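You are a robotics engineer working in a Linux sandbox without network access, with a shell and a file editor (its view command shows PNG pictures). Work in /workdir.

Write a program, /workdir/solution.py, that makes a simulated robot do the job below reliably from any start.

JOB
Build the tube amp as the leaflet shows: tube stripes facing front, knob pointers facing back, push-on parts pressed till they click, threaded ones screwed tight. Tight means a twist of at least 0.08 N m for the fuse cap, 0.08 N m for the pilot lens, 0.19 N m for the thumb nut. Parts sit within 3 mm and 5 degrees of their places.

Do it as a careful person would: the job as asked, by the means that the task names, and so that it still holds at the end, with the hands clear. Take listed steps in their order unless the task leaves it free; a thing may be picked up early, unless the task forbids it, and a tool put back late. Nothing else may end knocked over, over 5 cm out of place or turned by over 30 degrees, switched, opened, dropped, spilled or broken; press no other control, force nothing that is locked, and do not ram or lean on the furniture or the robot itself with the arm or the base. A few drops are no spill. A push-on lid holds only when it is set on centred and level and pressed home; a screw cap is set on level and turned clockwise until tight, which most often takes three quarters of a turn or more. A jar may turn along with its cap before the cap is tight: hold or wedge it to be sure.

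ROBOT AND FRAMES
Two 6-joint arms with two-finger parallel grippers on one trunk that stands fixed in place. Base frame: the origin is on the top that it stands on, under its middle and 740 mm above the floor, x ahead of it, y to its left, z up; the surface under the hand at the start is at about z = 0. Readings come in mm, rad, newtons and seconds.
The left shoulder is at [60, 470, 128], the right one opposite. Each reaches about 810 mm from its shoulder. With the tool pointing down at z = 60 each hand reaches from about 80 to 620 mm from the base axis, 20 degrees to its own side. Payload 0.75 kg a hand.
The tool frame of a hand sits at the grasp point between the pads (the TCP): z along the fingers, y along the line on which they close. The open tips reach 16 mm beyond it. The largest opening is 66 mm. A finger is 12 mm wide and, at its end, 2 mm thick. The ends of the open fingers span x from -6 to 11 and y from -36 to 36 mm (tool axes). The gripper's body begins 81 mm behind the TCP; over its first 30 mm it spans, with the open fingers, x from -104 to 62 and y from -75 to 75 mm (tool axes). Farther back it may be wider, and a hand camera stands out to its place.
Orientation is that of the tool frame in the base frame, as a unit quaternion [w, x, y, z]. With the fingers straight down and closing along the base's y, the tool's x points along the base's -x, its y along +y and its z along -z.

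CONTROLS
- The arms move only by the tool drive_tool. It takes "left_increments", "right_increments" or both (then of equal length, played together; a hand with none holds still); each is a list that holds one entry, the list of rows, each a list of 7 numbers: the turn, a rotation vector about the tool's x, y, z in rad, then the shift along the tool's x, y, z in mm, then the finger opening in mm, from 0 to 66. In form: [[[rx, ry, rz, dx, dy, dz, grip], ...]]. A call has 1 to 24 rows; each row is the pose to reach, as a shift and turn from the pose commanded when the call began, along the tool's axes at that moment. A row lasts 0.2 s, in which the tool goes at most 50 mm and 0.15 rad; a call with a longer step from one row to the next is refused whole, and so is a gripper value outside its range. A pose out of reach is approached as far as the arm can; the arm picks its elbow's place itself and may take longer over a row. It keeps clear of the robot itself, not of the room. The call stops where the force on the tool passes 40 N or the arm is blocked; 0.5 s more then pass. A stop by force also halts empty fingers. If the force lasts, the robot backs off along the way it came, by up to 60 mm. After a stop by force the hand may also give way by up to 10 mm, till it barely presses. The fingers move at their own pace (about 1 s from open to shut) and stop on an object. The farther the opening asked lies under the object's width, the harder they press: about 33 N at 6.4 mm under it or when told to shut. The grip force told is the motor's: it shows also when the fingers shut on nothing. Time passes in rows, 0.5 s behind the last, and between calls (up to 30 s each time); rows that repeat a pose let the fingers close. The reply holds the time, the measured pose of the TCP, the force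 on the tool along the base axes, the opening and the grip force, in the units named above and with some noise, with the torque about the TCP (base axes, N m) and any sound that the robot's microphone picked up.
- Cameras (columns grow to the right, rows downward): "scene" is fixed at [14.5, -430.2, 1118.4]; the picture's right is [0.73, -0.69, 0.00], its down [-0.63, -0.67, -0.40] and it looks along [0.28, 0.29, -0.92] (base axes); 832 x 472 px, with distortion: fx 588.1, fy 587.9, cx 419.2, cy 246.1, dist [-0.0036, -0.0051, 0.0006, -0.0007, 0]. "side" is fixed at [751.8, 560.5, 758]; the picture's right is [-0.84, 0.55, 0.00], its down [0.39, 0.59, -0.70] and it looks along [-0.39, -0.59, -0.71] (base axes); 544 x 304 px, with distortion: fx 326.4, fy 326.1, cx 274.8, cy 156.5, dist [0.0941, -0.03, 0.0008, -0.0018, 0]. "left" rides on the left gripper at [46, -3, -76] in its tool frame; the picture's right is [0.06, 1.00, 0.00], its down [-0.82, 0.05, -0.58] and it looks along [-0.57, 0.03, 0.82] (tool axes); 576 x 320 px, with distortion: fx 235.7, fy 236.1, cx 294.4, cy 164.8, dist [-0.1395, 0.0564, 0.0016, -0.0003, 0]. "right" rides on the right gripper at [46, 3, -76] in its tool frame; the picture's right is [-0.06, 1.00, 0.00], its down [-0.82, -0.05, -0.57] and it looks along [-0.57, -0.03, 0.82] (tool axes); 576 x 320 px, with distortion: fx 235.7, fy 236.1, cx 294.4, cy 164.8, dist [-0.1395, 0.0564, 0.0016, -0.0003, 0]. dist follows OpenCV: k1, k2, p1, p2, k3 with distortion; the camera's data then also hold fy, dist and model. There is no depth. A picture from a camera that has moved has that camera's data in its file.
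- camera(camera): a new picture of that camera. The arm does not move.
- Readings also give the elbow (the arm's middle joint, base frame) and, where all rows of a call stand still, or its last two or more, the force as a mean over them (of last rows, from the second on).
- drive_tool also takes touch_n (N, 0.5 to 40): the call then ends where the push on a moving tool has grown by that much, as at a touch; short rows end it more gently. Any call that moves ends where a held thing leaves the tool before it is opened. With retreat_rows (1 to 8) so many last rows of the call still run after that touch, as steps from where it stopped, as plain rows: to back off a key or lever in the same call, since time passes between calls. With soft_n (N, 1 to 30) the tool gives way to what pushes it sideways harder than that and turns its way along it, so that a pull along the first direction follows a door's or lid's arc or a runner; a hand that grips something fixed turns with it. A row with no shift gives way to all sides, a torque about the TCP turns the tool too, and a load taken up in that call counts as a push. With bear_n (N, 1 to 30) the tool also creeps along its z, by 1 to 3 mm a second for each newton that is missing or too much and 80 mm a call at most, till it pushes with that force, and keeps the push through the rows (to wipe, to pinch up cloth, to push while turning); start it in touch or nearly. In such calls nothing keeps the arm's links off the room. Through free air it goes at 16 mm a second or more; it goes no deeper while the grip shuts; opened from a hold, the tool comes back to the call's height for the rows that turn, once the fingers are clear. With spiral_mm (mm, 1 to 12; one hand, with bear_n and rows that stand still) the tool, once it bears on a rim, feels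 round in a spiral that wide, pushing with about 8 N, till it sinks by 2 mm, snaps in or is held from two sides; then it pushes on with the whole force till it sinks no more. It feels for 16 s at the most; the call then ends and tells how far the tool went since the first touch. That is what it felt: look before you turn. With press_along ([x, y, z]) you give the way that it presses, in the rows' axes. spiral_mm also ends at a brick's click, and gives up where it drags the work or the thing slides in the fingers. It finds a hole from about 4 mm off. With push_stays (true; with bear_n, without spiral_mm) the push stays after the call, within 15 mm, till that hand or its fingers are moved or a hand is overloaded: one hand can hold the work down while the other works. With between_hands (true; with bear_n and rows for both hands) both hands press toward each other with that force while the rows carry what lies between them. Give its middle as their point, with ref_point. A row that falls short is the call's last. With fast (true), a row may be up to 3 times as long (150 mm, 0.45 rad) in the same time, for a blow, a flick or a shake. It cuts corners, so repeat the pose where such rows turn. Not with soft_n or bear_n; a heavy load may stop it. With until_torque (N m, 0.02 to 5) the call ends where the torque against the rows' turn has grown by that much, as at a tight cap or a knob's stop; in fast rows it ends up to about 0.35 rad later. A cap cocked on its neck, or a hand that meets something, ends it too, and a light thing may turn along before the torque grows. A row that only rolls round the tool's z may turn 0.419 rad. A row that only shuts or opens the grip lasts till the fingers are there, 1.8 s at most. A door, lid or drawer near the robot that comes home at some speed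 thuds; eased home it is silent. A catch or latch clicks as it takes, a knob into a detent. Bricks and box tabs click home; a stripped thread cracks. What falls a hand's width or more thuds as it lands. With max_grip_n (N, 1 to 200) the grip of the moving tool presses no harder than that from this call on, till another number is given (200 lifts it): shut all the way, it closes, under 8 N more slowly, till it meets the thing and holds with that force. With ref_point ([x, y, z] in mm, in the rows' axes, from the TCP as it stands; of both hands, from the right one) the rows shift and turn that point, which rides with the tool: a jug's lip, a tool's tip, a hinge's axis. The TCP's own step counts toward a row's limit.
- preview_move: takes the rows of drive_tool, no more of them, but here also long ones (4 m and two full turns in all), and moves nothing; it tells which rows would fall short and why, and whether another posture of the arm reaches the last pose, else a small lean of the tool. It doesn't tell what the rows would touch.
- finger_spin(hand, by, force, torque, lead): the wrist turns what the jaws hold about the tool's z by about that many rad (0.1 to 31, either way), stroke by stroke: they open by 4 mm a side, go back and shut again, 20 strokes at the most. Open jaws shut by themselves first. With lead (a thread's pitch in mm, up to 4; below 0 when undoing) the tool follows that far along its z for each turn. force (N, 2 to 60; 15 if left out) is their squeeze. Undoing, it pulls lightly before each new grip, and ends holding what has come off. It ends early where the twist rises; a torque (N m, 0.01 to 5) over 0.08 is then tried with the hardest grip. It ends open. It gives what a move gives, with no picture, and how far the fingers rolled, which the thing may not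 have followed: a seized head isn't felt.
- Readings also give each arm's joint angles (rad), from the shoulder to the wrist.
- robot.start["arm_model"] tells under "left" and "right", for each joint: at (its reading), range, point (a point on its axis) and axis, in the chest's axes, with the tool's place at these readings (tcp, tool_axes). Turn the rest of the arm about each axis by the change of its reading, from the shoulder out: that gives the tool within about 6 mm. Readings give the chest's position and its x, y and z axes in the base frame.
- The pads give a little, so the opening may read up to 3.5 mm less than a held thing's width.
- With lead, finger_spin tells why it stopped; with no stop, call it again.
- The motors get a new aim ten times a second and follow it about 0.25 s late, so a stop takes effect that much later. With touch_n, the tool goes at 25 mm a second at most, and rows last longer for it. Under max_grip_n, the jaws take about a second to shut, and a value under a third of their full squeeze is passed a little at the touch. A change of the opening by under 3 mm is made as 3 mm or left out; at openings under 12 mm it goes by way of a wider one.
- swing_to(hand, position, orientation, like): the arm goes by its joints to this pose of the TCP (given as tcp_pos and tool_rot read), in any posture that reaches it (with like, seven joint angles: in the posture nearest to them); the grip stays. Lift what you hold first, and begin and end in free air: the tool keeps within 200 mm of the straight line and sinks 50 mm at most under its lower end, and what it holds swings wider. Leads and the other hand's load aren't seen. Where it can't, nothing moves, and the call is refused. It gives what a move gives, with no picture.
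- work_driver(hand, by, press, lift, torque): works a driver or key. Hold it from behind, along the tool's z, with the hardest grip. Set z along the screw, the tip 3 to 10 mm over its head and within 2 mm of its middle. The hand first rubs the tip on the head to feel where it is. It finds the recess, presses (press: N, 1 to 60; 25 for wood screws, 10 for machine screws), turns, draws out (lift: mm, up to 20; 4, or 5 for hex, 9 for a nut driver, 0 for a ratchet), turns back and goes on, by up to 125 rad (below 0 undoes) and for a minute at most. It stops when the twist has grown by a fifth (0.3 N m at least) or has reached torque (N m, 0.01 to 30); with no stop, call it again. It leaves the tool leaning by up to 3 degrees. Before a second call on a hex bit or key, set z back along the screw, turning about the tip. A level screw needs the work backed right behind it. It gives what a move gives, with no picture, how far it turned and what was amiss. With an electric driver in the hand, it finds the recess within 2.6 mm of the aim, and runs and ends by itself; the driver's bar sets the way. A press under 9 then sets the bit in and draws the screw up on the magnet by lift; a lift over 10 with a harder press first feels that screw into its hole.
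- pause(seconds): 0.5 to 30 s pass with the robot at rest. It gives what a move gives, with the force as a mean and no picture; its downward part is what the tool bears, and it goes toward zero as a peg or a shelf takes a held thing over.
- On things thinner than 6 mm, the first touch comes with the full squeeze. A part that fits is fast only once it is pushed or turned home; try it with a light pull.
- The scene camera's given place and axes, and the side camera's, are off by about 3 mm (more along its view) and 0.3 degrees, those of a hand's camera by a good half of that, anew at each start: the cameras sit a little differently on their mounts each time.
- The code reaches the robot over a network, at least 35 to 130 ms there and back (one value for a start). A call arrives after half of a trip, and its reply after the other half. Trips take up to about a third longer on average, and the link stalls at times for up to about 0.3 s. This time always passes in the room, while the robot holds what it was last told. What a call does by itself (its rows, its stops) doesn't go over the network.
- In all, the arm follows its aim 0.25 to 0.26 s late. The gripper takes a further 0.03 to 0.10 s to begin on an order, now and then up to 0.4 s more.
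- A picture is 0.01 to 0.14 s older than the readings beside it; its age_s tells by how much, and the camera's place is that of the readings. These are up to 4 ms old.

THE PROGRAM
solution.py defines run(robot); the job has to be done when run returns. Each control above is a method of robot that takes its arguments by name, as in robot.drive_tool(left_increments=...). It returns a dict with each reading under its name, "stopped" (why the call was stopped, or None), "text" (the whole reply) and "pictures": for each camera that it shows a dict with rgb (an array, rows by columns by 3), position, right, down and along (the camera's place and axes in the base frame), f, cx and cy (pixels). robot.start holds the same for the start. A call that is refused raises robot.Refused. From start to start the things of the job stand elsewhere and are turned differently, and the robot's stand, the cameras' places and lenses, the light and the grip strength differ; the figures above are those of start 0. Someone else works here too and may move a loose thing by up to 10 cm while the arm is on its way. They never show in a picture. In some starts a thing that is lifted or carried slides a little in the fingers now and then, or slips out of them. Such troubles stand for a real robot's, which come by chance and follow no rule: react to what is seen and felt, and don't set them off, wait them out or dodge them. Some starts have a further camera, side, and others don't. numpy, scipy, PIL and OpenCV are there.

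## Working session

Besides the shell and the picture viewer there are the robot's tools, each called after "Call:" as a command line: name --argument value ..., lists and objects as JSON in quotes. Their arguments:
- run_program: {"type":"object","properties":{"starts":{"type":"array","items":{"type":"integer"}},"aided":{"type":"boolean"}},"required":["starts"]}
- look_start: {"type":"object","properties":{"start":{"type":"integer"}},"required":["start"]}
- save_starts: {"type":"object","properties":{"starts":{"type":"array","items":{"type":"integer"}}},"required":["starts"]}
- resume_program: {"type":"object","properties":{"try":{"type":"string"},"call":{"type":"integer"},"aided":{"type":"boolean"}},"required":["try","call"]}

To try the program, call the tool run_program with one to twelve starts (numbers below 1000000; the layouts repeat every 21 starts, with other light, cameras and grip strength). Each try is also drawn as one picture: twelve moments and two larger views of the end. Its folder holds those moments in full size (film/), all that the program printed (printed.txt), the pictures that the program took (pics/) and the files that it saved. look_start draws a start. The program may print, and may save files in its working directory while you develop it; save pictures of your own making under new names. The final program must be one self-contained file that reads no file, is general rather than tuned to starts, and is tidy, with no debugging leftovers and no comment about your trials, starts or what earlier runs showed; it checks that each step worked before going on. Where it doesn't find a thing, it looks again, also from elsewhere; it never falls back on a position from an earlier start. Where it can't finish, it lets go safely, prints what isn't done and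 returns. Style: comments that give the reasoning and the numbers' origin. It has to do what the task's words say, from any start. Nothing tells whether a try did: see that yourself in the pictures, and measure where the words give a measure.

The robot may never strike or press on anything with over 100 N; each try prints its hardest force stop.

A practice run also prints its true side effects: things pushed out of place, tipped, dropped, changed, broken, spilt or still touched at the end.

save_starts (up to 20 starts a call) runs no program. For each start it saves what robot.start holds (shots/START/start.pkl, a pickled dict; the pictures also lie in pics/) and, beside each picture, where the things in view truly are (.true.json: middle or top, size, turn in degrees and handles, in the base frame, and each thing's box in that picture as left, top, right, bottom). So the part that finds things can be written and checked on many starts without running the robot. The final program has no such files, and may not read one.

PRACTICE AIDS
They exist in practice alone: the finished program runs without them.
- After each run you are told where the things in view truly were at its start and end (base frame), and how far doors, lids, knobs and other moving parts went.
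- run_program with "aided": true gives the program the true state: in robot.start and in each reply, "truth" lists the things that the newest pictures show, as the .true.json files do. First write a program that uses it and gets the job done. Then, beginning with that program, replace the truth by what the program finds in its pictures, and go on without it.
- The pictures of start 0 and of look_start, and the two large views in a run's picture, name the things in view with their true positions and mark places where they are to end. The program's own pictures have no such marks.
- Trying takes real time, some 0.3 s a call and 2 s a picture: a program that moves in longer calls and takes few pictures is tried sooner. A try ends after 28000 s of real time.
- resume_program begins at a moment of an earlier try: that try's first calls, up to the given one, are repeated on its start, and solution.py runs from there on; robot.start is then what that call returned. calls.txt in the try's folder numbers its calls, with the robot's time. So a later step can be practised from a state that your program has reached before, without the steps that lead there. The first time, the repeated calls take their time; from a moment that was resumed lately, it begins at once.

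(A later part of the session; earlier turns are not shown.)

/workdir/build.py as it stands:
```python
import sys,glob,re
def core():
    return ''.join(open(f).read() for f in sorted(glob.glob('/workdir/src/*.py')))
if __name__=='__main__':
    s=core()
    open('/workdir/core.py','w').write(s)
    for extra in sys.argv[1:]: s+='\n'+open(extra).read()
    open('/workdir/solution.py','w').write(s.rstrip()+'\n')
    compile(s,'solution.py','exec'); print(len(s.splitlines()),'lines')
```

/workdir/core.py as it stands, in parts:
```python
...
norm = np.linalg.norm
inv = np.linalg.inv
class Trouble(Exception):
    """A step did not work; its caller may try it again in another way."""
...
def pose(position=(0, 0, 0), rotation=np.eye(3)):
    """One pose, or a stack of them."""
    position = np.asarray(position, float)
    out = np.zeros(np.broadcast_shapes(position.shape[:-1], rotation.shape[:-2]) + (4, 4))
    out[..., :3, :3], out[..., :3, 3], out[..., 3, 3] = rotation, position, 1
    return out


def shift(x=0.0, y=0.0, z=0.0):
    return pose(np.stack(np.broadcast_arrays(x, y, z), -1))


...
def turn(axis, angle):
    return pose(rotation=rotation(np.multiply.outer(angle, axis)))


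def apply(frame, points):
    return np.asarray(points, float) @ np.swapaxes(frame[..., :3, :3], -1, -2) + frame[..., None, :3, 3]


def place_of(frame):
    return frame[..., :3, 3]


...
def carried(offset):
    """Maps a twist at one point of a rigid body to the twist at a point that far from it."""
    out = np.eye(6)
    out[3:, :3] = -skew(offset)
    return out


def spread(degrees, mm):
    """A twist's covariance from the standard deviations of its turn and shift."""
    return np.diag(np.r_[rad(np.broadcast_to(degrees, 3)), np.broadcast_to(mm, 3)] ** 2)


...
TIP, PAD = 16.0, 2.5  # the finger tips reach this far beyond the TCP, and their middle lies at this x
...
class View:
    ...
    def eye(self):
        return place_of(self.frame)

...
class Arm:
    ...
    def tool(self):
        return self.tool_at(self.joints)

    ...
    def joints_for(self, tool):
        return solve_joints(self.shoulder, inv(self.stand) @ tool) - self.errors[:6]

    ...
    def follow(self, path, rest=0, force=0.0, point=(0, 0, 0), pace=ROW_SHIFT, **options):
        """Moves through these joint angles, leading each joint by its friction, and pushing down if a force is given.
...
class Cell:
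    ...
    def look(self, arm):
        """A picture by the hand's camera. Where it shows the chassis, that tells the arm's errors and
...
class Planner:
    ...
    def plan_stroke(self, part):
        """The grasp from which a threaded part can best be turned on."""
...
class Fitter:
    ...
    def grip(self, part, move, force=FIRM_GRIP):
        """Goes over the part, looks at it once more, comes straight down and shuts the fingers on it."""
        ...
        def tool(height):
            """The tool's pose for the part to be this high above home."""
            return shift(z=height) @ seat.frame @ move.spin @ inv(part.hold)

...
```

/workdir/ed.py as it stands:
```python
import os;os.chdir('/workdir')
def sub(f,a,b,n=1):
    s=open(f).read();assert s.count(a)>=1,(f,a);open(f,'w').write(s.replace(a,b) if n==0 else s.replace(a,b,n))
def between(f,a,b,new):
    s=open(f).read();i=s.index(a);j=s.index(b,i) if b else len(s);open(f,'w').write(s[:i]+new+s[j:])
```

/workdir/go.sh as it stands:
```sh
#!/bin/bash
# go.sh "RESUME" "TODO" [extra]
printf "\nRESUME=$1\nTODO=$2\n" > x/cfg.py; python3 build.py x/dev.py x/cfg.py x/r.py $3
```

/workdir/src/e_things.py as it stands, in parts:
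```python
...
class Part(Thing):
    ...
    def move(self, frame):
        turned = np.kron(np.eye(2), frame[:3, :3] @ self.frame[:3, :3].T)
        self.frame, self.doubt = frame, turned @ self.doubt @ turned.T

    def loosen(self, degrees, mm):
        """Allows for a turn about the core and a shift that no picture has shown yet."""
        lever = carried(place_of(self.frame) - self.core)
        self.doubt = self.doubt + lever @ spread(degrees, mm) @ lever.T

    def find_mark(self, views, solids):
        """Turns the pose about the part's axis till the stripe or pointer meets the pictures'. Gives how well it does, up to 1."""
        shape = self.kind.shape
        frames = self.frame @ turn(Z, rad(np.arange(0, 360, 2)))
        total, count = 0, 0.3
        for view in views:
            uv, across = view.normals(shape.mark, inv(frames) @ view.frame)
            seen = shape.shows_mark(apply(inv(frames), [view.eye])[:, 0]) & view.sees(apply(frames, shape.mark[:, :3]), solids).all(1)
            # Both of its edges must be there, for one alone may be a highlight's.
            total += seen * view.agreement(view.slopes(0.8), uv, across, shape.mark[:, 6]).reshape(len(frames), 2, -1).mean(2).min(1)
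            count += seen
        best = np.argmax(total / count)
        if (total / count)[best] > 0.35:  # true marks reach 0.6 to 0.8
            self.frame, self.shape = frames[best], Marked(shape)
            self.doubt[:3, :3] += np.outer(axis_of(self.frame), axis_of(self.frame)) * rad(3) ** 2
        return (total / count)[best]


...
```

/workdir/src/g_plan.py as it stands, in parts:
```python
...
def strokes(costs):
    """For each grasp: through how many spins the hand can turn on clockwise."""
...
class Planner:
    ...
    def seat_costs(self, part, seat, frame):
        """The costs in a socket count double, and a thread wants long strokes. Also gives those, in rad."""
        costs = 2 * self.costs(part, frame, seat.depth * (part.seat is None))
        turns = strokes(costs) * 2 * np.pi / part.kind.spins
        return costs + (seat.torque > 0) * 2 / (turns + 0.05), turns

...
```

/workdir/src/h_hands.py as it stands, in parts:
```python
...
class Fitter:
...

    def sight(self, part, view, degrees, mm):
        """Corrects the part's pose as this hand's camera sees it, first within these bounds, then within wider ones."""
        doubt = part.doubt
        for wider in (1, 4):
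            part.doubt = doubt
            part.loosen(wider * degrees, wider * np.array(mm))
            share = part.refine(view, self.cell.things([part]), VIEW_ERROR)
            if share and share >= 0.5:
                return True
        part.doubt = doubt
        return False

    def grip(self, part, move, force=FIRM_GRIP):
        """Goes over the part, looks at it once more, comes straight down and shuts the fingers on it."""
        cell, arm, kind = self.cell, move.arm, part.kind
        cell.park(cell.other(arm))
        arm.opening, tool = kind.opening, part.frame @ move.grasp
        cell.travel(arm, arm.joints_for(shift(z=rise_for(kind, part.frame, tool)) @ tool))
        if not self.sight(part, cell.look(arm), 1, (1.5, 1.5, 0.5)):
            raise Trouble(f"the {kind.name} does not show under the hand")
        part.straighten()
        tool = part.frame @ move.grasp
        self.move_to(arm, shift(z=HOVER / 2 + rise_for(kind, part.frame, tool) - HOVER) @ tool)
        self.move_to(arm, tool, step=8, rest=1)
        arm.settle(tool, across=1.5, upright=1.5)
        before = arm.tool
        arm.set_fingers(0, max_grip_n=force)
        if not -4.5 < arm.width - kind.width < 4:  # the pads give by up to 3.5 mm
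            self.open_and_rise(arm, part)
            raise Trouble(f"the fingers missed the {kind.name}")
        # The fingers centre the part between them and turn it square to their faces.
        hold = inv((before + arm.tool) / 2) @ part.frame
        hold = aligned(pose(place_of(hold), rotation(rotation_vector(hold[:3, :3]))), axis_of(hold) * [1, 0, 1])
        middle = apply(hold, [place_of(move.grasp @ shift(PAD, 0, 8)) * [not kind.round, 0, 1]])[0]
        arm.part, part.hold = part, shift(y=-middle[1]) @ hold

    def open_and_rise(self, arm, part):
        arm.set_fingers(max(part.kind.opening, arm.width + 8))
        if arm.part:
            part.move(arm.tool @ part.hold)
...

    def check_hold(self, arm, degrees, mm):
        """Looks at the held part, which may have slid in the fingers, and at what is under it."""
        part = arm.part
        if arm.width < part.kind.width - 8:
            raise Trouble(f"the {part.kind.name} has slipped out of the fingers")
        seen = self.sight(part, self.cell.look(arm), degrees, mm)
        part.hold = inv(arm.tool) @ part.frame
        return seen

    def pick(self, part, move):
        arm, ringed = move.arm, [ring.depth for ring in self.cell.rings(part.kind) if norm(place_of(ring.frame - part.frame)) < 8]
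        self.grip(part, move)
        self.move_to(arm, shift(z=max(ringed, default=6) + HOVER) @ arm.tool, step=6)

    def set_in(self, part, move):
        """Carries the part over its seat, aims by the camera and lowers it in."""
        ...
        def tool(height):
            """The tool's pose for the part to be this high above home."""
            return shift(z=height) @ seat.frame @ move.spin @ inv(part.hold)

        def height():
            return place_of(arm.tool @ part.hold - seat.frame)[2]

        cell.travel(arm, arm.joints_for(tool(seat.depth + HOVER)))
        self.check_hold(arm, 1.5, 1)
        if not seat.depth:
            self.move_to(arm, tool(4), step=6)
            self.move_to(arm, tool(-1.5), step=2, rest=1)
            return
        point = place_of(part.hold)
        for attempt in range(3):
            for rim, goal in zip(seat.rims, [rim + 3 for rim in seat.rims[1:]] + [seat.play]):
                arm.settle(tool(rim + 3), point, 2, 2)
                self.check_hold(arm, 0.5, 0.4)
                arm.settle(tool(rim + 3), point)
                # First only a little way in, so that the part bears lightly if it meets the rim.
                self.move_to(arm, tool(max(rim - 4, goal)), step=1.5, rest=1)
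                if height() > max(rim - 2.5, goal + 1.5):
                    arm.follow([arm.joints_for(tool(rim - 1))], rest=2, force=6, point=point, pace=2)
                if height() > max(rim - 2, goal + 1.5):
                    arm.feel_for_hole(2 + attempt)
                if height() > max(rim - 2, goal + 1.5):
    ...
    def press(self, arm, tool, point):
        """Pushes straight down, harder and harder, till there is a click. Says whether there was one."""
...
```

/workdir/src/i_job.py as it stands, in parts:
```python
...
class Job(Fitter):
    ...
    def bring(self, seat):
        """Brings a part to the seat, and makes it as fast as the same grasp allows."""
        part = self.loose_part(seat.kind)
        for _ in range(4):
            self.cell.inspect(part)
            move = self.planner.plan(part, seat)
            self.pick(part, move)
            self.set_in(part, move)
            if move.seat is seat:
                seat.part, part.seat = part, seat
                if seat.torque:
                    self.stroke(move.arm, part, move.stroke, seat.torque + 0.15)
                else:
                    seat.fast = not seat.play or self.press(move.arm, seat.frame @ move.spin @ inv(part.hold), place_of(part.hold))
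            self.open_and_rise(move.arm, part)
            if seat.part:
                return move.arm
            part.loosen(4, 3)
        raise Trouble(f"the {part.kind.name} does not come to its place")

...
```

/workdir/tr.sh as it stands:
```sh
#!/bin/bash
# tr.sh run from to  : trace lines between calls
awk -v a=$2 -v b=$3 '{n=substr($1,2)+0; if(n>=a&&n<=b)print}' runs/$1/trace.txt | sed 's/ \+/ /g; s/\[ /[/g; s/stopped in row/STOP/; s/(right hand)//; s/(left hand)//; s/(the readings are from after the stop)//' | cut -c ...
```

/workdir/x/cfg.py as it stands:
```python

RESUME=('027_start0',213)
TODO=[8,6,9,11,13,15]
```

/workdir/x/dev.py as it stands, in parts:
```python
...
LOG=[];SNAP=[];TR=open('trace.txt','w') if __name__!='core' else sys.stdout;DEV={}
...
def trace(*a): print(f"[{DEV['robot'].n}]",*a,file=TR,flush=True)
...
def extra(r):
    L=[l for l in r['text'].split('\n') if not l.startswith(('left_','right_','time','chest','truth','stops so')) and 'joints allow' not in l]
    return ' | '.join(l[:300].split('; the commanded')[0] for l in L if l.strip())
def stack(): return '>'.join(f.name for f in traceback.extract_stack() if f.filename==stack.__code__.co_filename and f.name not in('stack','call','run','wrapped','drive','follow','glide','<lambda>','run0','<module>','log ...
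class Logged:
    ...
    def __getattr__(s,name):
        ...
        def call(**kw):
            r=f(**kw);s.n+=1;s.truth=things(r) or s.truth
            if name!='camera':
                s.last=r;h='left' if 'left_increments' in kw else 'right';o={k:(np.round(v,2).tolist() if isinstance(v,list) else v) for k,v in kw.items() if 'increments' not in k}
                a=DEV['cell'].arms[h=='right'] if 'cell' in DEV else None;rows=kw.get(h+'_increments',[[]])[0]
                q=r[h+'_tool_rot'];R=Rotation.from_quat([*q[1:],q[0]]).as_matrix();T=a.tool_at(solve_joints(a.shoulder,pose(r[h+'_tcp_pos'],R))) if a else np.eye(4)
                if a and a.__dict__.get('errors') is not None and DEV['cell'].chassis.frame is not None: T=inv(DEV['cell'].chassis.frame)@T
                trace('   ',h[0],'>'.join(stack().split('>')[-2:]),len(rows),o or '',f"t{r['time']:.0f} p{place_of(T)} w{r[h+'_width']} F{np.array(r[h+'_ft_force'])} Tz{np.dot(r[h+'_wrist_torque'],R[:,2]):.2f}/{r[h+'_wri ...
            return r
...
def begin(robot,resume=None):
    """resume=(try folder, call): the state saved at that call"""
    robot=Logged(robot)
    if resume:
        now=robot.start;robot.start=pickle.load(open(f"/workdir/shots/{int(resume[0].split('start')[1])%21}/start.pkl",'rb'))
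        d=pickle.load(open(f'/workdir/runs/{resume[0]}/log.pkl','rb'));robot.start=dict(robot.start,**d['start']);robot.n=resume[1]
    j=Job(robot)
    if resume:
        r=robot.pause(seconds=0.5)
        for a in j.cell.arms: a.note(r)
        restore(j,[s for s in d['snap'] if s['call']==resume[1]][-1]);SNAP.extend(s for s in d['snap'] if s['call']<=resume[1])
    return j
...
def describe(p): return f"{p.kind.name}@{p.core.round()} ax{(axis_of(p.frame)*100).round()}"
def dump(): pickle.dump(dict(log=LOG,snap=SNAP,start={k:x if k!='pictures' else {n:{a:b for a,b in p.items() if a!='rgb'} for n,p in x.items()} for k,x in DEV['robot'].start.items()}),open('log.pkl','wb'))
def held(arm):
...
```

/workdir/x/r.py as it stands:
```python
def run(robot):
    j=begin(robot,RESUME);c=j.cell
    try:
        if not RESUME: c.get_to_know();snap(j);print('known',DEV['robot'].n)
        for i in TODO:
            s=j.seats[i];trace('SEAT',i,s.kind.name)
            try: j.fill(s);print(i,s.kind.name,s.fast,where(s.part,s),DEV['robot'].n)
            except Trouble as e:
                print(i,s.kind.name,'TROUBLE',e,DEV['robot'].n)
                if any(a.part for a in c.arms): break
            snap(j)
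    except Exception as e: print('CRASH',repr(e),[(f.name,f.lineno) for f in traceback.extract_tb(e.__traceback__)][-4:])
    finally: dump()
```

View /workdir/v/a.png

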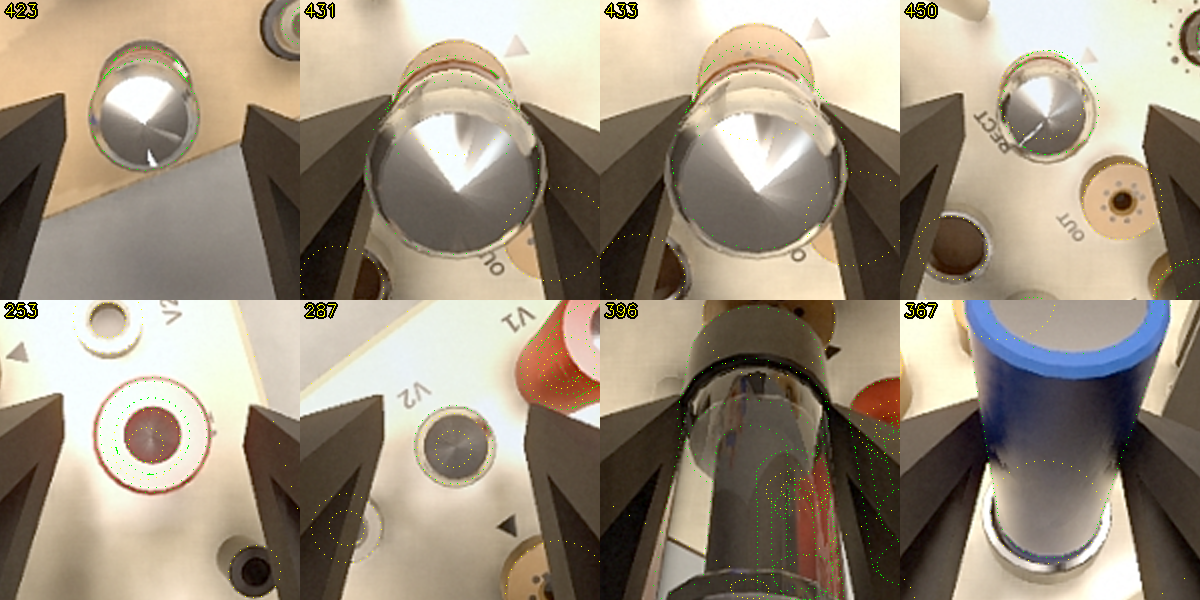

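```bash
cd /workdir && cat > /tmp/e.py <<'E'
from ed import *
between('src/e_things.py',"    def loosen(","    def find_mark(",'''    def loosen(self, degrees, mm, frame=None):
        """Allows for a turn and a shift that no picture has shown yet: about the core, or along the axes of a frame."""
        frame = pose(self.core) if frame is None else frame
        lever = carried(place_of(self.frame - frame)) @ np.kron(np.eye(2), frame[:3, :3])
        self.doubt = self.doubt + lever @ spread(degrees, mm) @ lever.T

''')
sub('src/h_hands.py',"def sight(self, part, view, degrees, mm):","def sight(self, part, view, degrees, mm, frame=None):")
sub('src/h_hands.py',"part.loosen(wider * degrees, wider * np.array(mm))","part.loosen(wider * np.array(degrees), wider * np.array(mm), frame)")
between('src/h_hands.py',"    def check_hold(","    def pick(",'''    def check_hold(self, arm):
        """Looks at the held part and at what is under it. The part may have slid or swung, but only along the pads."""
        part = arm.part
        if arm.width < part.kind.width - 8:
            raise Trouble(f"the {part.kind.name} has slipped out of the fingers")
        seen = self.sight(part, self.cell.look(arm), (0.2, 0.7, 0.2), (0.4, 0.2, 0.4), arm.tool @ shift(PAD, 0, 8))
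        part.hold = inv(arm.tool) @ part.frame
        return seen

''')
sub('src/h_hands.py',"self.check_hold(arm, 1.5, 1)","self.check_hold(arm)")
sub('src/h_hands.py',"self.check_hold(arm, 0.5, 0.4)","self.check_hold(arm)")
sub('src/h_hands.py',"""        arm.part, part.hold = part, shift(y=-middle[1]) @ hold
""","""        arm.part, part.hold = part, shift(y=-middle[1]) @ hold
        part.frame, part.doubt = arm.tool @ part.hold, np.zeros((6, 6))
        part.loosen((0.3, 1, 0.3), (0.5, 0.3, 0.5), arm.tool @ shift(PAD, 0, 8))
        part.loosen((0, 0, 3), 0, part.frame)
""")
# clicks counted from before setting in
sub('src/i_job.py',"""            self.set_in(part, move)
""","""            clicks = move.arm.clicks
            self.set_in(part, move)
""")
sub('src/i_job.py',"seat.fast = not seat.play or self.press(","seat.fast = not seat.play or move.arm.clicks > clicks or self.press(")
# cost for looking along the axis
sub('src/g_plan.py',"""        turns = strokes(costs)""","""        # A camera that looks along a long part's axis sees neither its lower end nor how it leans.
        sights = apply(part.kind.grasps, [place_of(self.cell.arms[0].mount)])[..., 0, :]
        costs += (part.kind.height > 30) * 1.5 * np.maximum(1 - np.hypot(sights[..., 0], sights[..., 1]) / 60, 0)
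        turns = strokes(costs)""")
sub('x/dev.py',"""                q=r[h+'_tool_rot']""","""                q=r[h+'_tool_rot'];MOT.append(dict(n=s.n,h=h,rows=rows,o=o,name=name,r={k:r[k] for k in r if k.startswith(h) or k in('stopped','time')},tag=stack(),text=extra(r)))
                q=r[h+'_tool_rot']""")
sub('x/dev.py',"LOG=[];","LOG=[];MOT=[];")
sub('x/dev.py',"dict(log=LOG,","dict(log=LOG,mot=MOT,")
E
python3 /tmp/e.py; ./go.sh "('028_start0',450)" "[1,0,16,17,18]"; cat > sm.sh <<'E'
#!/bin/bash
# sm.sh run pattern [width]
grep -E "$2" runs/$1/trace.txt | sed 's/ \+/ /g; s/\[ /[/g; s/stopped in row/STOP/; s/(right hand)//; s/(left hand)//; s/(the readings are from after the stop)//; s/{.bear_n[^}]*}//; s/the \(left\|right\) tool went since the first touch/went/; s/{.until_torque.: /{/; s/{.max_grip_n.: /{g/' | cut -c1-${3:-170}
E
chmod +x sm.sh
```

```text
1934 lines
```

Call:
resume_program --try "028_start0" --call 450 --aided true

```text
start 0: the program ran to its end; ended at 2146 s after 581 calls; force stops 1, the hardest at 40 N; side effects: none; picture: runs/029_start0/film.png
truly, at the start (base frame, mm): amp chassis middle [307.0, -47.0, 90.0], turned 5.0 degrees; tube guard middle [351.0, -458.0, 24.0], turned -1.0 degrees; small tube middle [244.0, 307.0, 38.0], turned -90.0 degrees; tube shield middle [435.0, 213.0, 23.0], turned -47.0 degrees; small tube middle [244.0, 245.0, 38.0], turned -90.0 degrees; tube shield middle [427.0, 325.0, 23.0], turned 166.0 degrees; small tube middle [244.0, 183.0, 38.0], turned -90.0 degrees; tube shield middle [372.0, 183.0, 39.0], turned -90.0 degrees; power tube middle [308.0, 245.0, 56.0], turned -65.0 degrees; power tube middle [308.0, 183.0, 56.0], turned -125.0 degrees; rectifier tube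 middle [308.0, 307.0, 52.0], turned -75.0 degrees; filter capacitor middle [398.0, 279.0, 22.0], turned 79.0 degrees; filter capacitor middle [432.0, 157.0, 22.0], turned 144.0 degrees; amp knob middle [257.0, -329.0, 17.0], turned -141.0 degrees; amp knob middle [317.0, -330.0, 17.0], turned -61.0 degrees; amp knob middle [377.0, -330.0, 17.0], turned -21.0 degrees
truly, at the end (base frame, mm): amp chassis middle [304.0, -42.0, 90.0], turned 3.0 degrees; tube guard middle [303.0, -43.0, 164.0], turned 3.0 degrees; small tube middle [243.0, 311.0, 38.0], turned -91.0 degrees; tube shield middle [433.0, 215.0, 23.0], turned -47.0 degrees; small tube middle [203.0, -107.0, 86.0], turned 175.0 degrees; tube shield middle [249.0, -105.0, 87.0], turned 62.0 degrees; small tube middle [249.0, -105.0, 86.0], turned 153.0 degrees; tube shield middle [203.0, -107.0, 87.0], turned 44.0 degrees; power tube middle [306.0, 248.0, 56.0], turned -66.0 degrees; power tube middle [246.0, -45.0, 103.0], turned 4.0 degrees; rectifier tube middle [362.0, -39.0, 99.0], turned 3.0 degrees; filter capacitor middle [271.0, 31.0, 94.0], turned 32.0 degrees; filter capacitor middle [430.0, 159.0, 22.0], turned 145.0 degrees; amp knob middle [381.0, -110.0, 68.0], turned 6.0 degrees; amp knob middle [342.0, -112.0, 68.0], turned 3.0 degrees; amp knob middle [377.0, -330.0, 17.0], turned -21.0 degrees
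1 pilot lens True rel[ 1.8 -2.3 -2.3] tilt0.2 yaw-175 533
0 fuse cap True rel[-0.8  1.1 -0.4] tilt0.1 yaw-15 621
16 guard True rel[-0.4 -0.4 -0.5] tilt0.2 yaw-0 644
17 thumb nut True rel[  0.7 -11.5  -0.5] tilt2.3 yaw51 798
18 thumb nut True rel[-0.3  1.8  0.1] tilt0.2 yaw-101 1031
```

```bash
cd /workdir && ./sm.sh 029_start0 "SEAT|PLAN|SET_IN|STROKE|TROUB|STOP|stopped|feel|>stroke.*until|heard" 175 | sed 's/: the torque against the turn has grown/ TQ/' | head -120
```

```text
[451] SEAT 1 pilot lens
[457] PLAN pilot lens right cost 0.5 tilt 0/0 at [-0. 0. 15.] to seat stroke 4.0
[471] SET_IN rel[-0.2 -1.4 2.9] tilt0.3 yaw110
[472] r bring>stroke 20 {0.22999999999999998} t965 p[157.8 -83.1 83.6] w23.3 F[-5.2 -7. 7. ] Tz-0.04/0.05 
[473] r bring>stroke 16 {0.22999999999999998} t968 p[156.5 -83.5 83.3] w23.3 F[-10.9 -10.7 7.5] Tz-0.02/0.02 
[474] STROKE None rel[0.9 -0.6 2.4] tilt0.2 yaw-120
[477] PLAN_STROKE right cost 0.5 tilt 0 stroke 4.0
[488] r screw>stroke 20 {0.22999999999999998} t1000 p[160.5 -84.9 77.9] w23.6 F[11.2 10.1 6.4] Tz-0.01/0.02 
[489] r screw>stroke 16 {0.22999999999999998} t1004 p[154.4 -85.6 77.6] w23.6 F[0.3 -0.3 0.6] Tz-0.04/0.04 
[490] STROKE None rel[-0.7 -1.4 0.7] tilt0.3 yaw130
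[492] PLAN_STROKE right cost 0.5 tilt 0 stroke 4.0
[502] r screw>stroke 20 {0.22999999999999998} t1034 p[160.6 -85.1 82.1] w23.3 F[5.2 4.6 4.1] Tz-0.08/0.08 
[503] r screw>stroke 16 {0.22999999999999998} t1038 p[154.2 -86.1 81.6] w23.2 F[3.2 1.5 3.2] Tz-0.01/0.01 
[504] STROKE None rel[-0.5 -1.3 -0.2] tilt0.2 yaw130
[506] PLAN_STROKE right cost 0.5 tilt 0 stroke 4.0
[516] r screw>stroke 20 {0.22999999999999998} t1069 p[159.7 -84.5 80.5] w23.3 F[10.6 8.7 8.9] Tz-0.06/0.06 
[517] r screw>stroke 16 {0.22999999999999998} t1073 p[155. -85. 80.3] w23.3 F[8.2 4.9 3.8] Tz-0.01/0.01 
[518] STROKE None rel[-0.9 -1.7 -1.2] tilt0.2 yaw130
[520] PLAN_STROKE right cost 0.5 tilt 0 stroke 4.0
[529] r screw>stroke 20 {0.22999999999999998} t1103 p[160.2 -84.9 79.1] w23.8 F[8.2 7.5 8.1] Tz-0.06/0.07 
[530] r screw>stroke 16 {0.22999999999999998} t1106 p[158.3 -87.4 77.9] w23.4 F[-5.7 -5.1 -2.6] Tz0.15/-0.16 STOP 7 : the torque grew by the amount asked
[531] STROKE STOP 7 : the torque grew by the amount asked; the commanded pose is now the measured one rel[0.4 -3. -2.8] tilt0.6 yaw-175
[533] SEAT 0 fuse cap
[538] PLAN fuse cap right cost 3.2 tilt 30/60 at [-2.2 -0.1 29.3] to seat stroke 2.1
[554] SET_IN rel[0.1 -0.5 4.3] tilt0.0 yaw120
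[555] r bring>stroke 9 {0.22999999999999998} t1146 p[-156.7 -91. 92. ] w23.5 F[8.9 19.6 -11.1] Tz-0.11/-0.02 
[556] STROKE None rel[0.9 -1.1 4.1] tilt0.2 yaw73
[559] PLAN_STROKE right cost 0.5 tilt 15 stroke 5.2
[567] r screw>stroke 20 {0.22999999999999998} t1171 p[-155.2 -83.4 99.7] w23.3 F[2.7 12.6 0.8] Tz-0.04/0.04 
[568] r screw>stroke 20 {0.22999999999999998} t1176 p[-155.5 -81.6 99. ] w23.2 F[-2.2 -8.4 4.2] Tz-0.09/0.15 
[569] r screw>stroke 6 {0.22999999999999998} t1178 p[-155.2 -81.4 98.8] w23.2 F[-2.3 -7.6 2.4] Tz-0.04/0.08 
[570] STROKE None rel[0. -0.5 2.7] tilt0.2 yaw60
[572] PLAN_STROKE right cost 0.5 tilt 15 stroke 5.2
[581] r screw>stroke 20 {0.22999999999999998} t1206 p[-154.9 -81. 97.4] w23.3 F[3.2 8.8 2.3] Tz0.04/0.05 
[582] r screw>stroke 20 {0.22999999999999998} t1212 p[-154.3 -83.4 96.7] w23.2 F[-1.1 -8.6 4.8] Tz-0.12/0.13 
[583] r screw>stroke 6 {0.22999999999999998} t1214 p[-155. -83.5 96.5] w23.2 F[-3.2 -8.3 6.5] Tz-0.03/0.07 
[584] STROKE None rel[0. -0.4 0.9] tilt0.2 yaw60
[586] PLAN_STROKE right cost 0.7 tilt 15 stroke 3.7
[594] r screw>stroke 20 {0.22999999999999998} t1237 p[-153.6 -82.6 95.2] w23.2 F[1.2 -11.3 6.1] Tz-0.08/0.14 
[595] r screw>stroke 13 {0.22999999999999998} t1240 p[-155.1 -83.7 94.8] w23.2 F[-1.3 -10.2 7.1] Tz-0.06/0.10 
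[596] STROKE None rel[-0. -1.9 0. ] tilt0.2 yaw150
[598] PLAN_STROKE right cost 0.7 tilt 15 stroke 3.7
[606] r screw>stroke 20 {0.22999999999999998} t1264 p[-153.7 -82.6 94.5] w23.2 F[1.3 -9.2 7.7] Tz-0.06/0.14 
[607] r screw>stroke 13 {0.22999999999999998} t1267 p[-154.9 -83.5 93.8] w23.2 F[-1.3 -10.5 9.5] Tz-0.14/0.18 
[608] STROKE None rel[0. -2.1 -1.3] tilt0.3 yaw150
[610] PLAN_STROKE right cost 0.7 tilt 15 stroke 3.7
[618] r screw>stroke 20 {0.22999999999999998} t1288 p[-155.3 -80.7 93.7] w23.3 F[-1.7 -0.8 -3.2] Tz0.10/-0.17 STOP 3 : the torque grew by the amount asked
[619] STROKE STOP 3 : the torque grew by the amount asked; the commanded pose is now the measured one rel[-0.1 0.7 -0.5] tilt0.2 yaw-15
[621] SEAT 16 guard
[627] PLAN guard right cost 0.0 tilt 0/0 at [25. 0. 6.5] to seat stroke 3.1
[641] SET_IN rel[-0.4 -0.5 -0.6] tilt0.5 yaw-0
[644] SEAT 17 thumb nut
[649] PLAN thumb nut right cost 0.4 tilt 0/0 at [0. -0. 13.5] to seat stroke 5.6
[665] SET_IN rel[-0.1 -0.4 5.5] tilt0.5 yaw70
[666] r bring>stroke 20 {0.33999999999999997} t1371 p[-104.4 2.5 194.4] w25.3 F[-1.1 -3.7 -1.9] Tz-0.05/0.05 
[667] r bring>stroke 20 {0.33999999999999997} t1376 p[-103. -2.8 193.9] w25.3 F[-5. -11.1 1.6] Tz-0.06/0.06 
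[668] r bring>stroke 9 {0.33999999999999997} t1378 p[-105. -3.4 194.1] w25.3 F[0.3 -0.4 10.2] Tz-0.08/0.08 
[669] STROKE None rel[-0.1 -0.1 5. ] tilt0.5 yaw110
[672] PLAN_STROKE right cost 0.4 tilt 0 stroke 5.6
[685] r screw>stroke 20 {0.33999999999999997} t1424 p[-104.4 1.8 190.9] w26.2 F[-5.4 -13.9 5.2] Tz-0.02/0.02 
[686] r screw>stroke 20 {0.33999999999999997} t1428 p[-103. -2.8 189.6] w26.0 F[1.3 4.4 5. ] Tz-0.03/0.03 
[687] r screw>stroke 9 {0.33999999999999997} t1430 p[-105.2 -3.3 189.5] w26.0 F[2.2 9.5 6.2] Tz-0.04/0.04 
[688] STROKE None rel[-0.7 -0.7 2.8] tilt0.4 yaw40
[690] PLAN_STROKE right cost 0.4 tilt 0 stroke 5.6
[703] r screw>stroke 20 {0.33999999999999997} t1475 p[-104.2 1.9 191.2] w25.4 F[-2.4 -10.1 4.5] Tz-0.09/0.10 
[704] r screw>stroke 20 {0.33999999999999997} t1479 p[-102.9 -2.8 190.6] w25.4 F[0.8 3.2 7.3] Tz-0.08/0.08 
[705] r screw>stroke 9 {0.33999999999999997} t1482 p[-105. -3.4 190.8] w25.4 F[4.9 15.1 7.8] Tz-0.06/0.07 
[706] STROKE None rel[-0.5 -0.9 2. ] tilt0.4 yaw40
[708] PLAN_STROKE right cost 0.4 tilt 0 stroke 5.6
[721] r screw>stroke 20 {0.33999999999999997} t1526 p[-104.3 1.6 191.7] w25.9 F[-3.6 -11.3 1. ] Tz-0.03/0.03 
[722] r screw>stroke 20 {0.33999999999999997} t1530 p[-102.9 -2.7 191.3] w25.9 F[1.3 4.6 4.3] Tz-0.08/0.08 
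[723] r screw>stroke 9 {0.33999999999999997} t1532 p[-105.1 -3.5 191.1] w25.9 F[2. 6.4 1.2] Tz-0.04/0.05 
[724] STROKE None rel[-0.7 -1.3 1. ] tilt0.3 yaw40
[726] PLAN_STROKE right cost 0.4 tilt 0 stroke 5.6
[739] r screw>stroke 20 {0.33999999999999997} t1577 p[-104.2 2.2 190.3] w25.9 F[-3.1 -7.4 7.9] Tz-0.02/0.02 
[740] r screw>stroke 20 {0.33999999999999997} t1582 p[-101.8 -4.5 189.8] w25.4 F[0.8 2.6 5.5] Tz-0.05/0.05 
[741] r screw>stroke 9 {0.33999999999999997} t1584 p[-105.6 -5.3 189.5] w25.4 F[1. 3.2 -0.4] Tz-0.04/0.04 
[742] STROKE None rel[-1. -2.3 -0.7] tilt0.4 yaw40
[744] PLAN_STROKE right cost 0.4 tilt 0 stroke 5.2
[756] r screw>stroke 20 {0.33999999999999997} t1626 p[-103.2 2.1 189.1] w25.4 F[-3.3 -8. 6.2] Tz-0.05/0.05 
[757] r screw>stroke 20 {0.33999999999999997} t1630 p[-103.6 -3.8 188.4] w25.4 F[3.4 8.2 5.7] Tz-0.03/0.02 
[758] r screw>stroke 6 {0.33999999999999997} t1632 p[-105. -4.2 188.6] w25.4 F[4.2 12.5 6.6] Tz-0.03/0.04 
[759] STROKE None rel[-0.6 -1.1 -0.7] tilt0.3 yaw60
[761] PLAN_STROKE right cost 0.4 tilt 0 stroke 5.6
[774] r screw>stroke 20 {0.33999999999999997} t1676 p[-104.3 2.2 187.5] w26.0 F[-3.9 -12.6 -0.1] Tz-0.04/0.04 
[775] r screw>stroke 20 {0.33999999999999997} t1680 p[-103. -3. 186.8] w26.0 F[3.5 10.7 4.9] Tz-0.14/0.15 
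[776] r screw>stroke 9 {0.33999999999999997} t1683 p[-105.3 -3.6 186.2] w26.2 F[5.9 9.9 3.5] Tz-0.21/0.21 
[777] STROKE None rel[-0.6 -0.7 -1.7] tilt0.6 yaw40
[779] PLAN_STROKE right cost 0.4 tilt 0 stroke 5.6
[793] r screw>stroke 20 {0.33999999999999997} t1730 p[-104.3 4.2 187.8] w26.0 F[-4.4 -11.7 -1. ] Tz-0.25/0.25 
[794] r screw>stroke 20 {0.33999999999999997} t1735 p[-92.4 -15.3 187.7] w16.2 F[3.4 -15.5 1.9] Tz-0.37/0.37 
[795] r screw>stroke 9 {0.33999999999999997} t1737 p[-103.5 -14.3 189.5] w0.0 F[0.3 0.7 0.2] Tz0.03/-0.03 STOP 6 : the held thing left the tool
[796] STROKE STOP 6 : the held thing left the tool; the commanded pose is now the measured one rel[0.3 -12.2 -1.3] tilt2.5 yaw51
[798] SEAT 18 thumb nut
[802] PLAN thumb nut right cost 1.5 tilt 15/15 at [-0.6 0.2 13.4] to seat stroke 1.7
[822] r set_in>feel_for_hole 2  t1786 p[102.2 0.6 193.1] w25.8 F[9.3 8.5 11. ] Tz0.08/0.08 went: [-1.6, 2.2, -7.3] | STOP 2 : it sank and bears again, or is held from two side
[823] SET_IN rel[-2. 2. 4.1] tilt1.0 yaw110
[824] r bring>stroke 17 {0.33999999999999997} t1793 p[101.3 2.1 192.7] w25.8 F[-14.9 -21.7 -5.5] Tz-0.06/0.14 
[825] STROKE None rel[-1.1 2.2 3.9] tilt1.0 yaw11
[828] PLAN_STROKE right cost 1.2 tilt 30 stroke 2.6
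[837] r screw>stroke 20 {0.33999999999999997} t1814 p[99. 2.5 193. ] w25.4 F[-4.8 -10.5 -0.2] Tz-0.08/0.18 
[838] r screw>stroke 4 {0.33999999999999997} t1815 p[99.5 3.3 193.1] w25.4 F[-7.2 -15.6 0.2] Tz-0.03/0.16 
[839] STROKE None rel[-1.4 1.7 5.8] tilt0.6 yaw-150
[841] PLAN_STROKE right cost 1.2 tilt 15 stroke 1.7
[849] r screw>stroke 17 {0.33999999999999997} t1835 p[103. 1.8 193.1] w25.4 F[-2.4 -2.3 6.4] Tz-0.06/0.06 
[850] STROKE None rel[-0.8 1.6 4.2] tilt0.4 yaw-100
[852] PLAN_STROKE right cost 1.2 tilt 15 stroke 1.7
[859] r screw>stroke 17 {0.33999999999999997} t1852 p[102.8 1.7 193.1] w25.9 F[-7. -9.1 0.1] Tz-0.05/0.08 
[860] STROKE None rel[-0.6 1.6 3.7] tilt0.4 yaw-100
[862] PLAN_STROKE right cost 1.2 tilt 15 stroke 1.7
[869] r screw>stroke 17 {0.33999999999999997} t1869 p[103.4 1.6 192.9] w26.0 F[-6.6 -9.6 1.5] Tz-0.08/0.09 
[870] STROKE None rel[-0.2 1.4 2.7] tilt0.6 yaw-99
[872] PLAN_STROKE right cost 1.2 tilt 15 stroke 1.9
[881] r screw>stroke 18 {0.33999999999999997} t1888 p[104.8 1.5 189.5] w25.4 F[-7.4 -11.3 2.8] Tz-0.06/0.10 
[882] STROKE None rel[0.8 1.3 1.8] tilt0.6 yaw-110
[884] PLAN_STROKE right cost 1.3 tilt 15 stroke 1.9
[892] r screw>stroke 18 {0.33999999999999997} t1907 p[104.1 1.5 191.6] w25.7 F[-14.3 -19.1 -0.5] Tz-0.07/0.14 
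[893] STROKE None rel[0. 1.2 1.1] tilt1.0 yaw-110
[895] PLAN_STROKE right cost 1.2 tilt 15 stroke 1.9
[902] r screw>stroke 18 {0.33999999999999997} t1925 p[103.8 1.6 191.3] w26.2 F[-13.2 -16.9 1.3] Tz-0.06/0.14 
```

```bash
cd /workdir && ./sm.sh 029_start0 "stroke.*until|set_fingers.*max_grip" 140 | awk '{n=substr($1,2)+0; if(n>900)print}'; ./tr.sh 029_start0 777 793 150; grep -n -i "torque\|tight\|thread\|part" runs/029_start0/*.txt -l; ls runs/029_start0; cat runs/029_start0/printed.txt | tail -5
```

```text
[901] r grip>set_fingers 1 {g22} t1920 p[102.1 3.2 192. ] w26.2 F[13.8 14.8 6.2] Tz-0.00/0.07 
[902] r screw>stroke 18 {0.33999999999999997} t1925 p[103.8 1.6 191.3] w26.2 F[-13.2 -16.9 1.3] Tz-0.06/0.14 
[913] r grip>set_fingers 1 {g22} t1940 p[102.2 1.4 192. ] w25.7 F[-6.7 -8.2 0.5] Tz-0.03/-0.07 
[914] r screw>stroke 17 {0.33999999999999997} t1944 p[102.1 1.9 191.3] w25.6 F[-11.5 -16.1 -0.4] Tz-0.05/0.11 
[923] r grip>set_fingers 1 {g22} t1957 p[101.7 3.1 189.2] w26.0 F[5.1 5.7 -0.8] Tz0.07/-0.01 
[924] r screw>stroke 18 {0.33999999999999997} t1962 p[103.6 1.6 188.6] w26.0 F[-14.3 -20.1 -1.2] Tz-0.01/0.10 
[933] r grip>set_fingers 1 {g22} t1975 p[102.1 3. 190.1] w25.9 F[10.8 11.8 2.2] Tz0.03/0.05 
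[934] r screw>stroke 18 {0.33999999999999997} t1980 p[104.5 1.5 189.4] w25.4 F[-8.5 -12.6 -0.5] Tz-0.10/0.15 
[947] r grip>set_fingers 1 {g22} t1997 p[102. 3.1 189.2] w25.8 F[-10.6 -11.8 -0.1] Tz-0.04/-0.03 
[948] r screw>stroke 18 {0.33999999999999997} t2001 p[104. 1.7 188.8] w25.8 F[-14.2 -17.6 -0.3] Tz-0.07/0.13 
[957] r grip>set_fingers 1 {g22} t2015 p[101.7 3.4 190.5] w26.2 F[7.2 8. 0.9] Tz0.08/0.03 
[958] r screw>stroke 18 {0.33999999999999997} t2019 p[104.4 1.8 189.5] w26.2 F[1.2 2.6 11.1] Tz-0.10/0.04 
[967] r grip>set_fingers 1 {g22} t2032 p[101.9 1.9 191.3] w25.4 F[-3.4 -1.6 -6.1] Tz0.05/-0.09 
[968] r screw>stroke 18 {0.33999999999999997} t2036 p[102.5 1.9 190.9] w25.4 F[-3.7 -5.3 4.3] Tz-0.04/0.07 
[977] r grip>set_fingers 1 {g22} t2050 p[102.6 1.5 189.2] w25.8 F[14. 15.6 6.2] Tz0.03/0.09 
[978] r screw>stroke 18 {0.33999999999999997} t2054 p[102.1 1.9 188.5] w25.7 F[-14.3 -18.1 -1. ] Tz-0.04/0.11 
[987] r grip>set_fingers 1 {g22} t2068 p[102.1 1.7 189.3] w26.2 F[14.5 15.1 7.2] Tz-0.04/0.15 
[988] r screw>stroke 18 {0.33999999999999997} t2072 p[102.6 2. 188.4] w26.2 F[-2.4 -2.3 6.8] Tz-0.09/0.05 
[997] r grip>set_fingers 1 {g22} t2085 p[102.1 2.2 190.5] w25.4 F[11.3 13.1 0.8] Tz0.05/0.03 
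[998] r screw>stroke 18 {0.33999999999999997} t2089 p[103. 1.7 189.9] w25.4 F[-13. -18.5 0. ] Tz-0.07/0.13 
[1007] r grip>set_fingers 1 {g22} t2103 p[101.8 2.7 190.9] w25.8 F[12.3 11.1 1.4] Tz0.03/0.07 
[1008] r screw>stroke 18 {0.33999999999999997} t2107 p[103.4 1.7 190.5] w25.7 F[-13. -17.2 0.3] Tz-0.04/0.12 
[1017] r grip>set_fingers 1 {g22} t2120 p[102.9 1.9 190.2] w26.2 F[12.2 13.8 1.8] Tz0.03/0.05 
[1018] r screw>stroke 18 {0.33999999999999997} t2124 p[102.8 1.5 189.7] w26.2 F[-8.6 -11.5 -0.7] Tz-0.08/0.12 
[1027] r grip>set_fingers 1 {g22} t2138 p[102.9 1.6 190.3] w25.4 F[11.7 12.5 1.2] Tz0.01/0.06 
[1028] r screw>stroke 18 {0.33999999999999997} t2142 p[103.7 1.6 189.8] w25.4 F[5.8 10.7 7. ] Tz0.22/-0.26 STOP 16 : the torque grew by the 
[777] r screw>stroke 1 t1684 p[-105.3 -3.6 186.2] w26.2 F[0.1 -0.2 -0.8] Tz-0.04/0.05 
[777] STROKE None rel[-0.6 -0.7 -1.7] tilt0.6 yaw40
[778] r open_and_rise>set_fingers 1 t1685 p[-105.3 -3.5 186.3] w36.1 F[-0.9 -0.4 -2.6] Tz-0.01/0.01 
[779] r open_and_rise>move_to 4 t1686 p[-104.9 -2.7 210.9] w36.1 F[-0.8 -0.8 -5.4] Tz0.01/-0.01 
[779] PLAN_STROKE right cost 0.4 tilt 0 stroke 5.6
[780] r grip>travel 20 t1691 p[-105.6 -2.9 213.6] w36.1 F[-0.5 2.7 -1.7] Tz0.03/-0.03 
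[781] r grip>travel 20 t1696 p[-105.2 -2.9 215. ] w36.1 F[-1.9 -5.2 -3.7] Tz-0.00/0.00 
[782] r grip>travel 20 t1700 p[-105.7 -2.4 215.3] w36.1 F[-0.9 0.3 1.1] Tz-0.02/0.02 
[783] r grip>travel 20 t1705 p[-105.5 -2.8 214. ] w36.1 F[-1.1 -5. -1.7] Tz0.00/0.00 
[784] r grip>travel 20 t1709 p[-105.4 -2.4 213.2] w36.1 F[-0.8 -1.7 -0.1] Tz0.02/-0.02 
[785] r grip>travel 20 t1714 p[-105.5 -2.1 212.9] w36.1 F[-0.8 -1.8 1.2] Tz0.02/-0.02 
[786] r grip>travel 20 t1718 p[-105.8 -1.6 213.3] w36.1 F[-1.9 -5.9 -3. ] Tz0.01/-0.01 
[787] r grip>travel 1 t1719 p[-105.7 -1.6 213.4] w36.1 F[-2.2 -5. -2.6] Tz0.02/-0.02 
[788] look r tracked
[788] SIGHT True 0.94 moved [-0.8 0.1 0. -0.8 -0.3 0.2] rel[-0.8 -0.3 0.2] tilt0.8 yaw0 
[789] r grip>move_to 1 t1720 p[-106.4 -1.5 205.7] w36.1 F[3.6 11.4 4. ] Tz0.02/-0.02 
[790] r grip>move_to 4 t1722 p[-107. -2. 187.4] w36.1 F[4.5 11.1 3.3] Tz-0.03/0.03 
[791] r grip>settle 2 t1722 p[-107.3 -2.4 190.5] w36.1 F[-3.4 -7.3 -4.7] Tz0.02/-0.03 
[792] r grip>set_fingers 1 {'max_grip_n': 22} t1724 p[-106.4 -2.6 192.1] w25.7 F[-1.4 -3.8 0.8] Tz0.01/-0.02 
[793] r screw>stroke 20 {'until_torque': 0.33999999999999997} t1730 p[-104.3 4.2 187.8] w26.0 F[-4.4 -11.7 -1. ] Tz-0.25/0.25 
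runs/029_start0/trace.txt
calls.txt
film
film.png
log.pkl
pics
printed.txt
solution.py
trace.txt
1 pilot lens True rel[ 1.8 -2.3 -2.3] tilt0.2 yaw-175 533
0 fuse cap True rel[-0.8  1.1 -0.4] tilt0.1 yaw-15 621
16 guard True rel[-0.4 -0.4 -0.5] tilt0.2 yaw-0 644
17 thumb nut True rel[  0.7 -11.5  -0.5] tilt2.3 yaw51 798
18 thumb nut True rel[-0.3  1.8  0.1] tilt0.2 yaw-101 1031
```

```bash
cd /workdir && ./tr.sh 029_start0 768 770 100; python3 - <<'E'
from ed import *
sub('x/dev.py',"[s for s in d['snap'] if s['call']==resume[1]][-1]","[s for s in d['log']+d['snap'] if s['call']==resume[1]][-1]")
E
cat > x/n1.py <<'E'
def run(robot):
    j=begin(robot,RESUME);c=j.cell;seat=j.seats[17];part=seat.part
    part.frame=seat.frame
    move=j.planner.plan_stroke(part);arm=move.arm;j.grip(part,move)
    axis=pose(place_of(seat.frame));T0=arm.tool;out=[]
    for a in np.r_[np.arange(.6,2.5,.6),np.arange(2.6,5.5,.12)]:
        arm.follow([arm.joints_for(axis@turn(Z,-a)@inv(axis)@T0)],rest=2,force=3,point=place_of(part.hold))
        f=inv(seat.frame)@arm.tool@part.hold
        out.append(f"{a:.2f}:{arm.torque[2]:.2f} w{arm.width} ({f[0,3]:.0f},{f[1,3]:.0f})"+(extra(arm.reply)))
        if norm(f[:2,3])>4: break
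    print(' | '.join(out));print(arm.reply['right_grasp_force']);dump()
E
./go.sh "('029_start0',769)" "[]" x/n1.py
```

```text
[768] r grip>travel 20 t1667 p[-106.8 -1.1 213.4] w35.5 F[-1.2 -2.4 0.1] Tz0.01/-0.01 
[769] r grip>travel 1 t1668 p[-106.8 -1. 213.4] w35.5 F[-0.3 -2.3 -0.4] Tz0.02/-0.02 
[770] look r tracked
[770] SIGHT True 0.91 moved [-0. 0.3 -0. -0.8 -0.4 0.3] rel[-0.8 -0.3 0.3] tilt0.3 yaw-0 
1946 lines
```

```bash
cd /workdir && ./go.sh "('029_start0',770)" "[]" x/n1.py
```

```text
1946 lines
```

Call:
resume_program --try "029_start0" --call 770 --aided true

```text
start 0: the program ran to its end; ended at 1716 s after 38 calls; force stops 0; side effects: amp thumb nut1 is still touched; picture: runs/030_start0/film.png
truly, at the start (base frame, mm): amp chassis middle [307.0, -47.0, 90.0], turned 5.0 degrees; tube guard middle [351.0, -458.0, 24.0], turned -1.0 degrees; small tube middle [244.0, 307.0, 38.0], turned -90.0 degrees; tube shield middle [435.0, 213.0, 23.0], turned -47.0 degrees; small tube middle [244.0, 245.0, 38.0], turned -90.0 degrees; tube shield middle [427.0, 325.0, 23.0], turned 166.0 degrees; small tube middle [244.0, 183.0, 38.0], turned -90.0 degrees; tube shield middle [372.0, 183.0, 39.0], turned -90.0 degrees; power tube middle [308.0, 245.0, 56.0], turned -65.0 degrees; power tube middle [308.0, 183.0, 56.0], turned -125.0 degrees; rectifier tube middle [308.0, 307.0, 52.0], turned -75.0 degrees; filter capacitor middle [398.0, 279.0, 22.0], turned 79.0 degrees; filter capacitor middle [432.0, 157.0, 22.0], turned 144.0 degrees; amp knob middle [257.0, -329.0, 17.0], turned -141.0 degrees; amp knob middle [317.0, -330.0, 17.0], turned -61.0 degrees; amp knob middle [377.0, -330.0, 17.0], turned -21.0 degrees
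truly, at the end (base frame, mm): amp chassis middle [307.0, -47.0, 90.0], turned 5.0 degrees; tube guard middle [307.0, -48.0, 164.0], turned 5.0 degrees; small tube middle [243.0, 311.0, 38.0], turned -91.0 degrees; tube shield middle [433.0, 215.0, 23.0], turned -47.0 degrees; small tube middle [209.0, -116.0, 86.0], turned 177.0 degrees; tube shield middle [255.0, -112.0, 87.0], turned 65.0 degrees; small tube middle [255.0, -112.0, 86.0], turned 155.0 degrees; tube shield middle [209.0, -116.0, 87.0], turned 46.0 degrees; power tube middle [306.0, 248.0, 56.0], turned -66.0 degrees; power tube middle [250.0, -52.0, 103.0], turned 6.0 degrees; rectifier tube middle [365.0, -42.0, 99.0], turned 5.0 degrees; filter capacitor middle [272.0, 24.0, 94.0], turned 34.0 degrees; filter capacitor middle [430.0, 159.0, 22.0], turned 145.0 degrees; amp knob middle [386.0, -112.0, 68.0], turned 8.0 degrees; amp knob middle [348.0, -116.0, 68.0], turned 5.0 degrees; amp knob middle [377.0, -330.0, 17.0], turned -21.0 degrees
0.60:0.00 w25.7 (-1,-1) | 1.20:0.05 w25.7 (-1,-1) | 1.80:0.05 w25.7 (-1,-1) | 2.40:0.04 w25.7 (-1,-1) | 2.60:0.07 w25.7 (-1,-1) | 2.72:0.07 w25.7 (-1,-1) | 2.84:0.06 w25.7 (-1,-1) | 2.96:0.06 w25.7 (-1,-1) | 3.08:0.02 w25.7 (-1,-1) | 3.20:0.09 w25.7 (-1,-1) | 3.32:0.01 w25.7 (-1,-1) | 3.44:0.05 w25.7 (-1,-1) | 3.56:0.03 w25.7 (-1,-1) | 3.68:0.08 w25.7 (-1,-1) | 3.80:0.04 w25.7 (-1,-1) | 3.92:0.06 w25.7 (-1,-1) | 4.04:0.05 w25.7 (-1,-1) | 4.16:0.04 w25.7 (-1,-1) | 4.28:0.03 w25.7 (-1,-1) | 4.40:0.06 w25.7 (-1,-1) | 4.52:0.06 w25.7 (-1,-1) | 4.64:0.09 w25.7 (-1,-1) | 4.76:0.16 w25.7 (-1,-1) | 4.88:0.20 w25.7 (-1,-1) | 5.00:0.36 w25.7 (-1,-1) | 5.12:0.29 w25.8 (-1,-1) | 5.24:0.24 w25.6 (-1,-1) | 5.36:0.24 w25.2 (-1,-1) | 5.48:0.38 w25.3 (-1,-1)
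33.3
```

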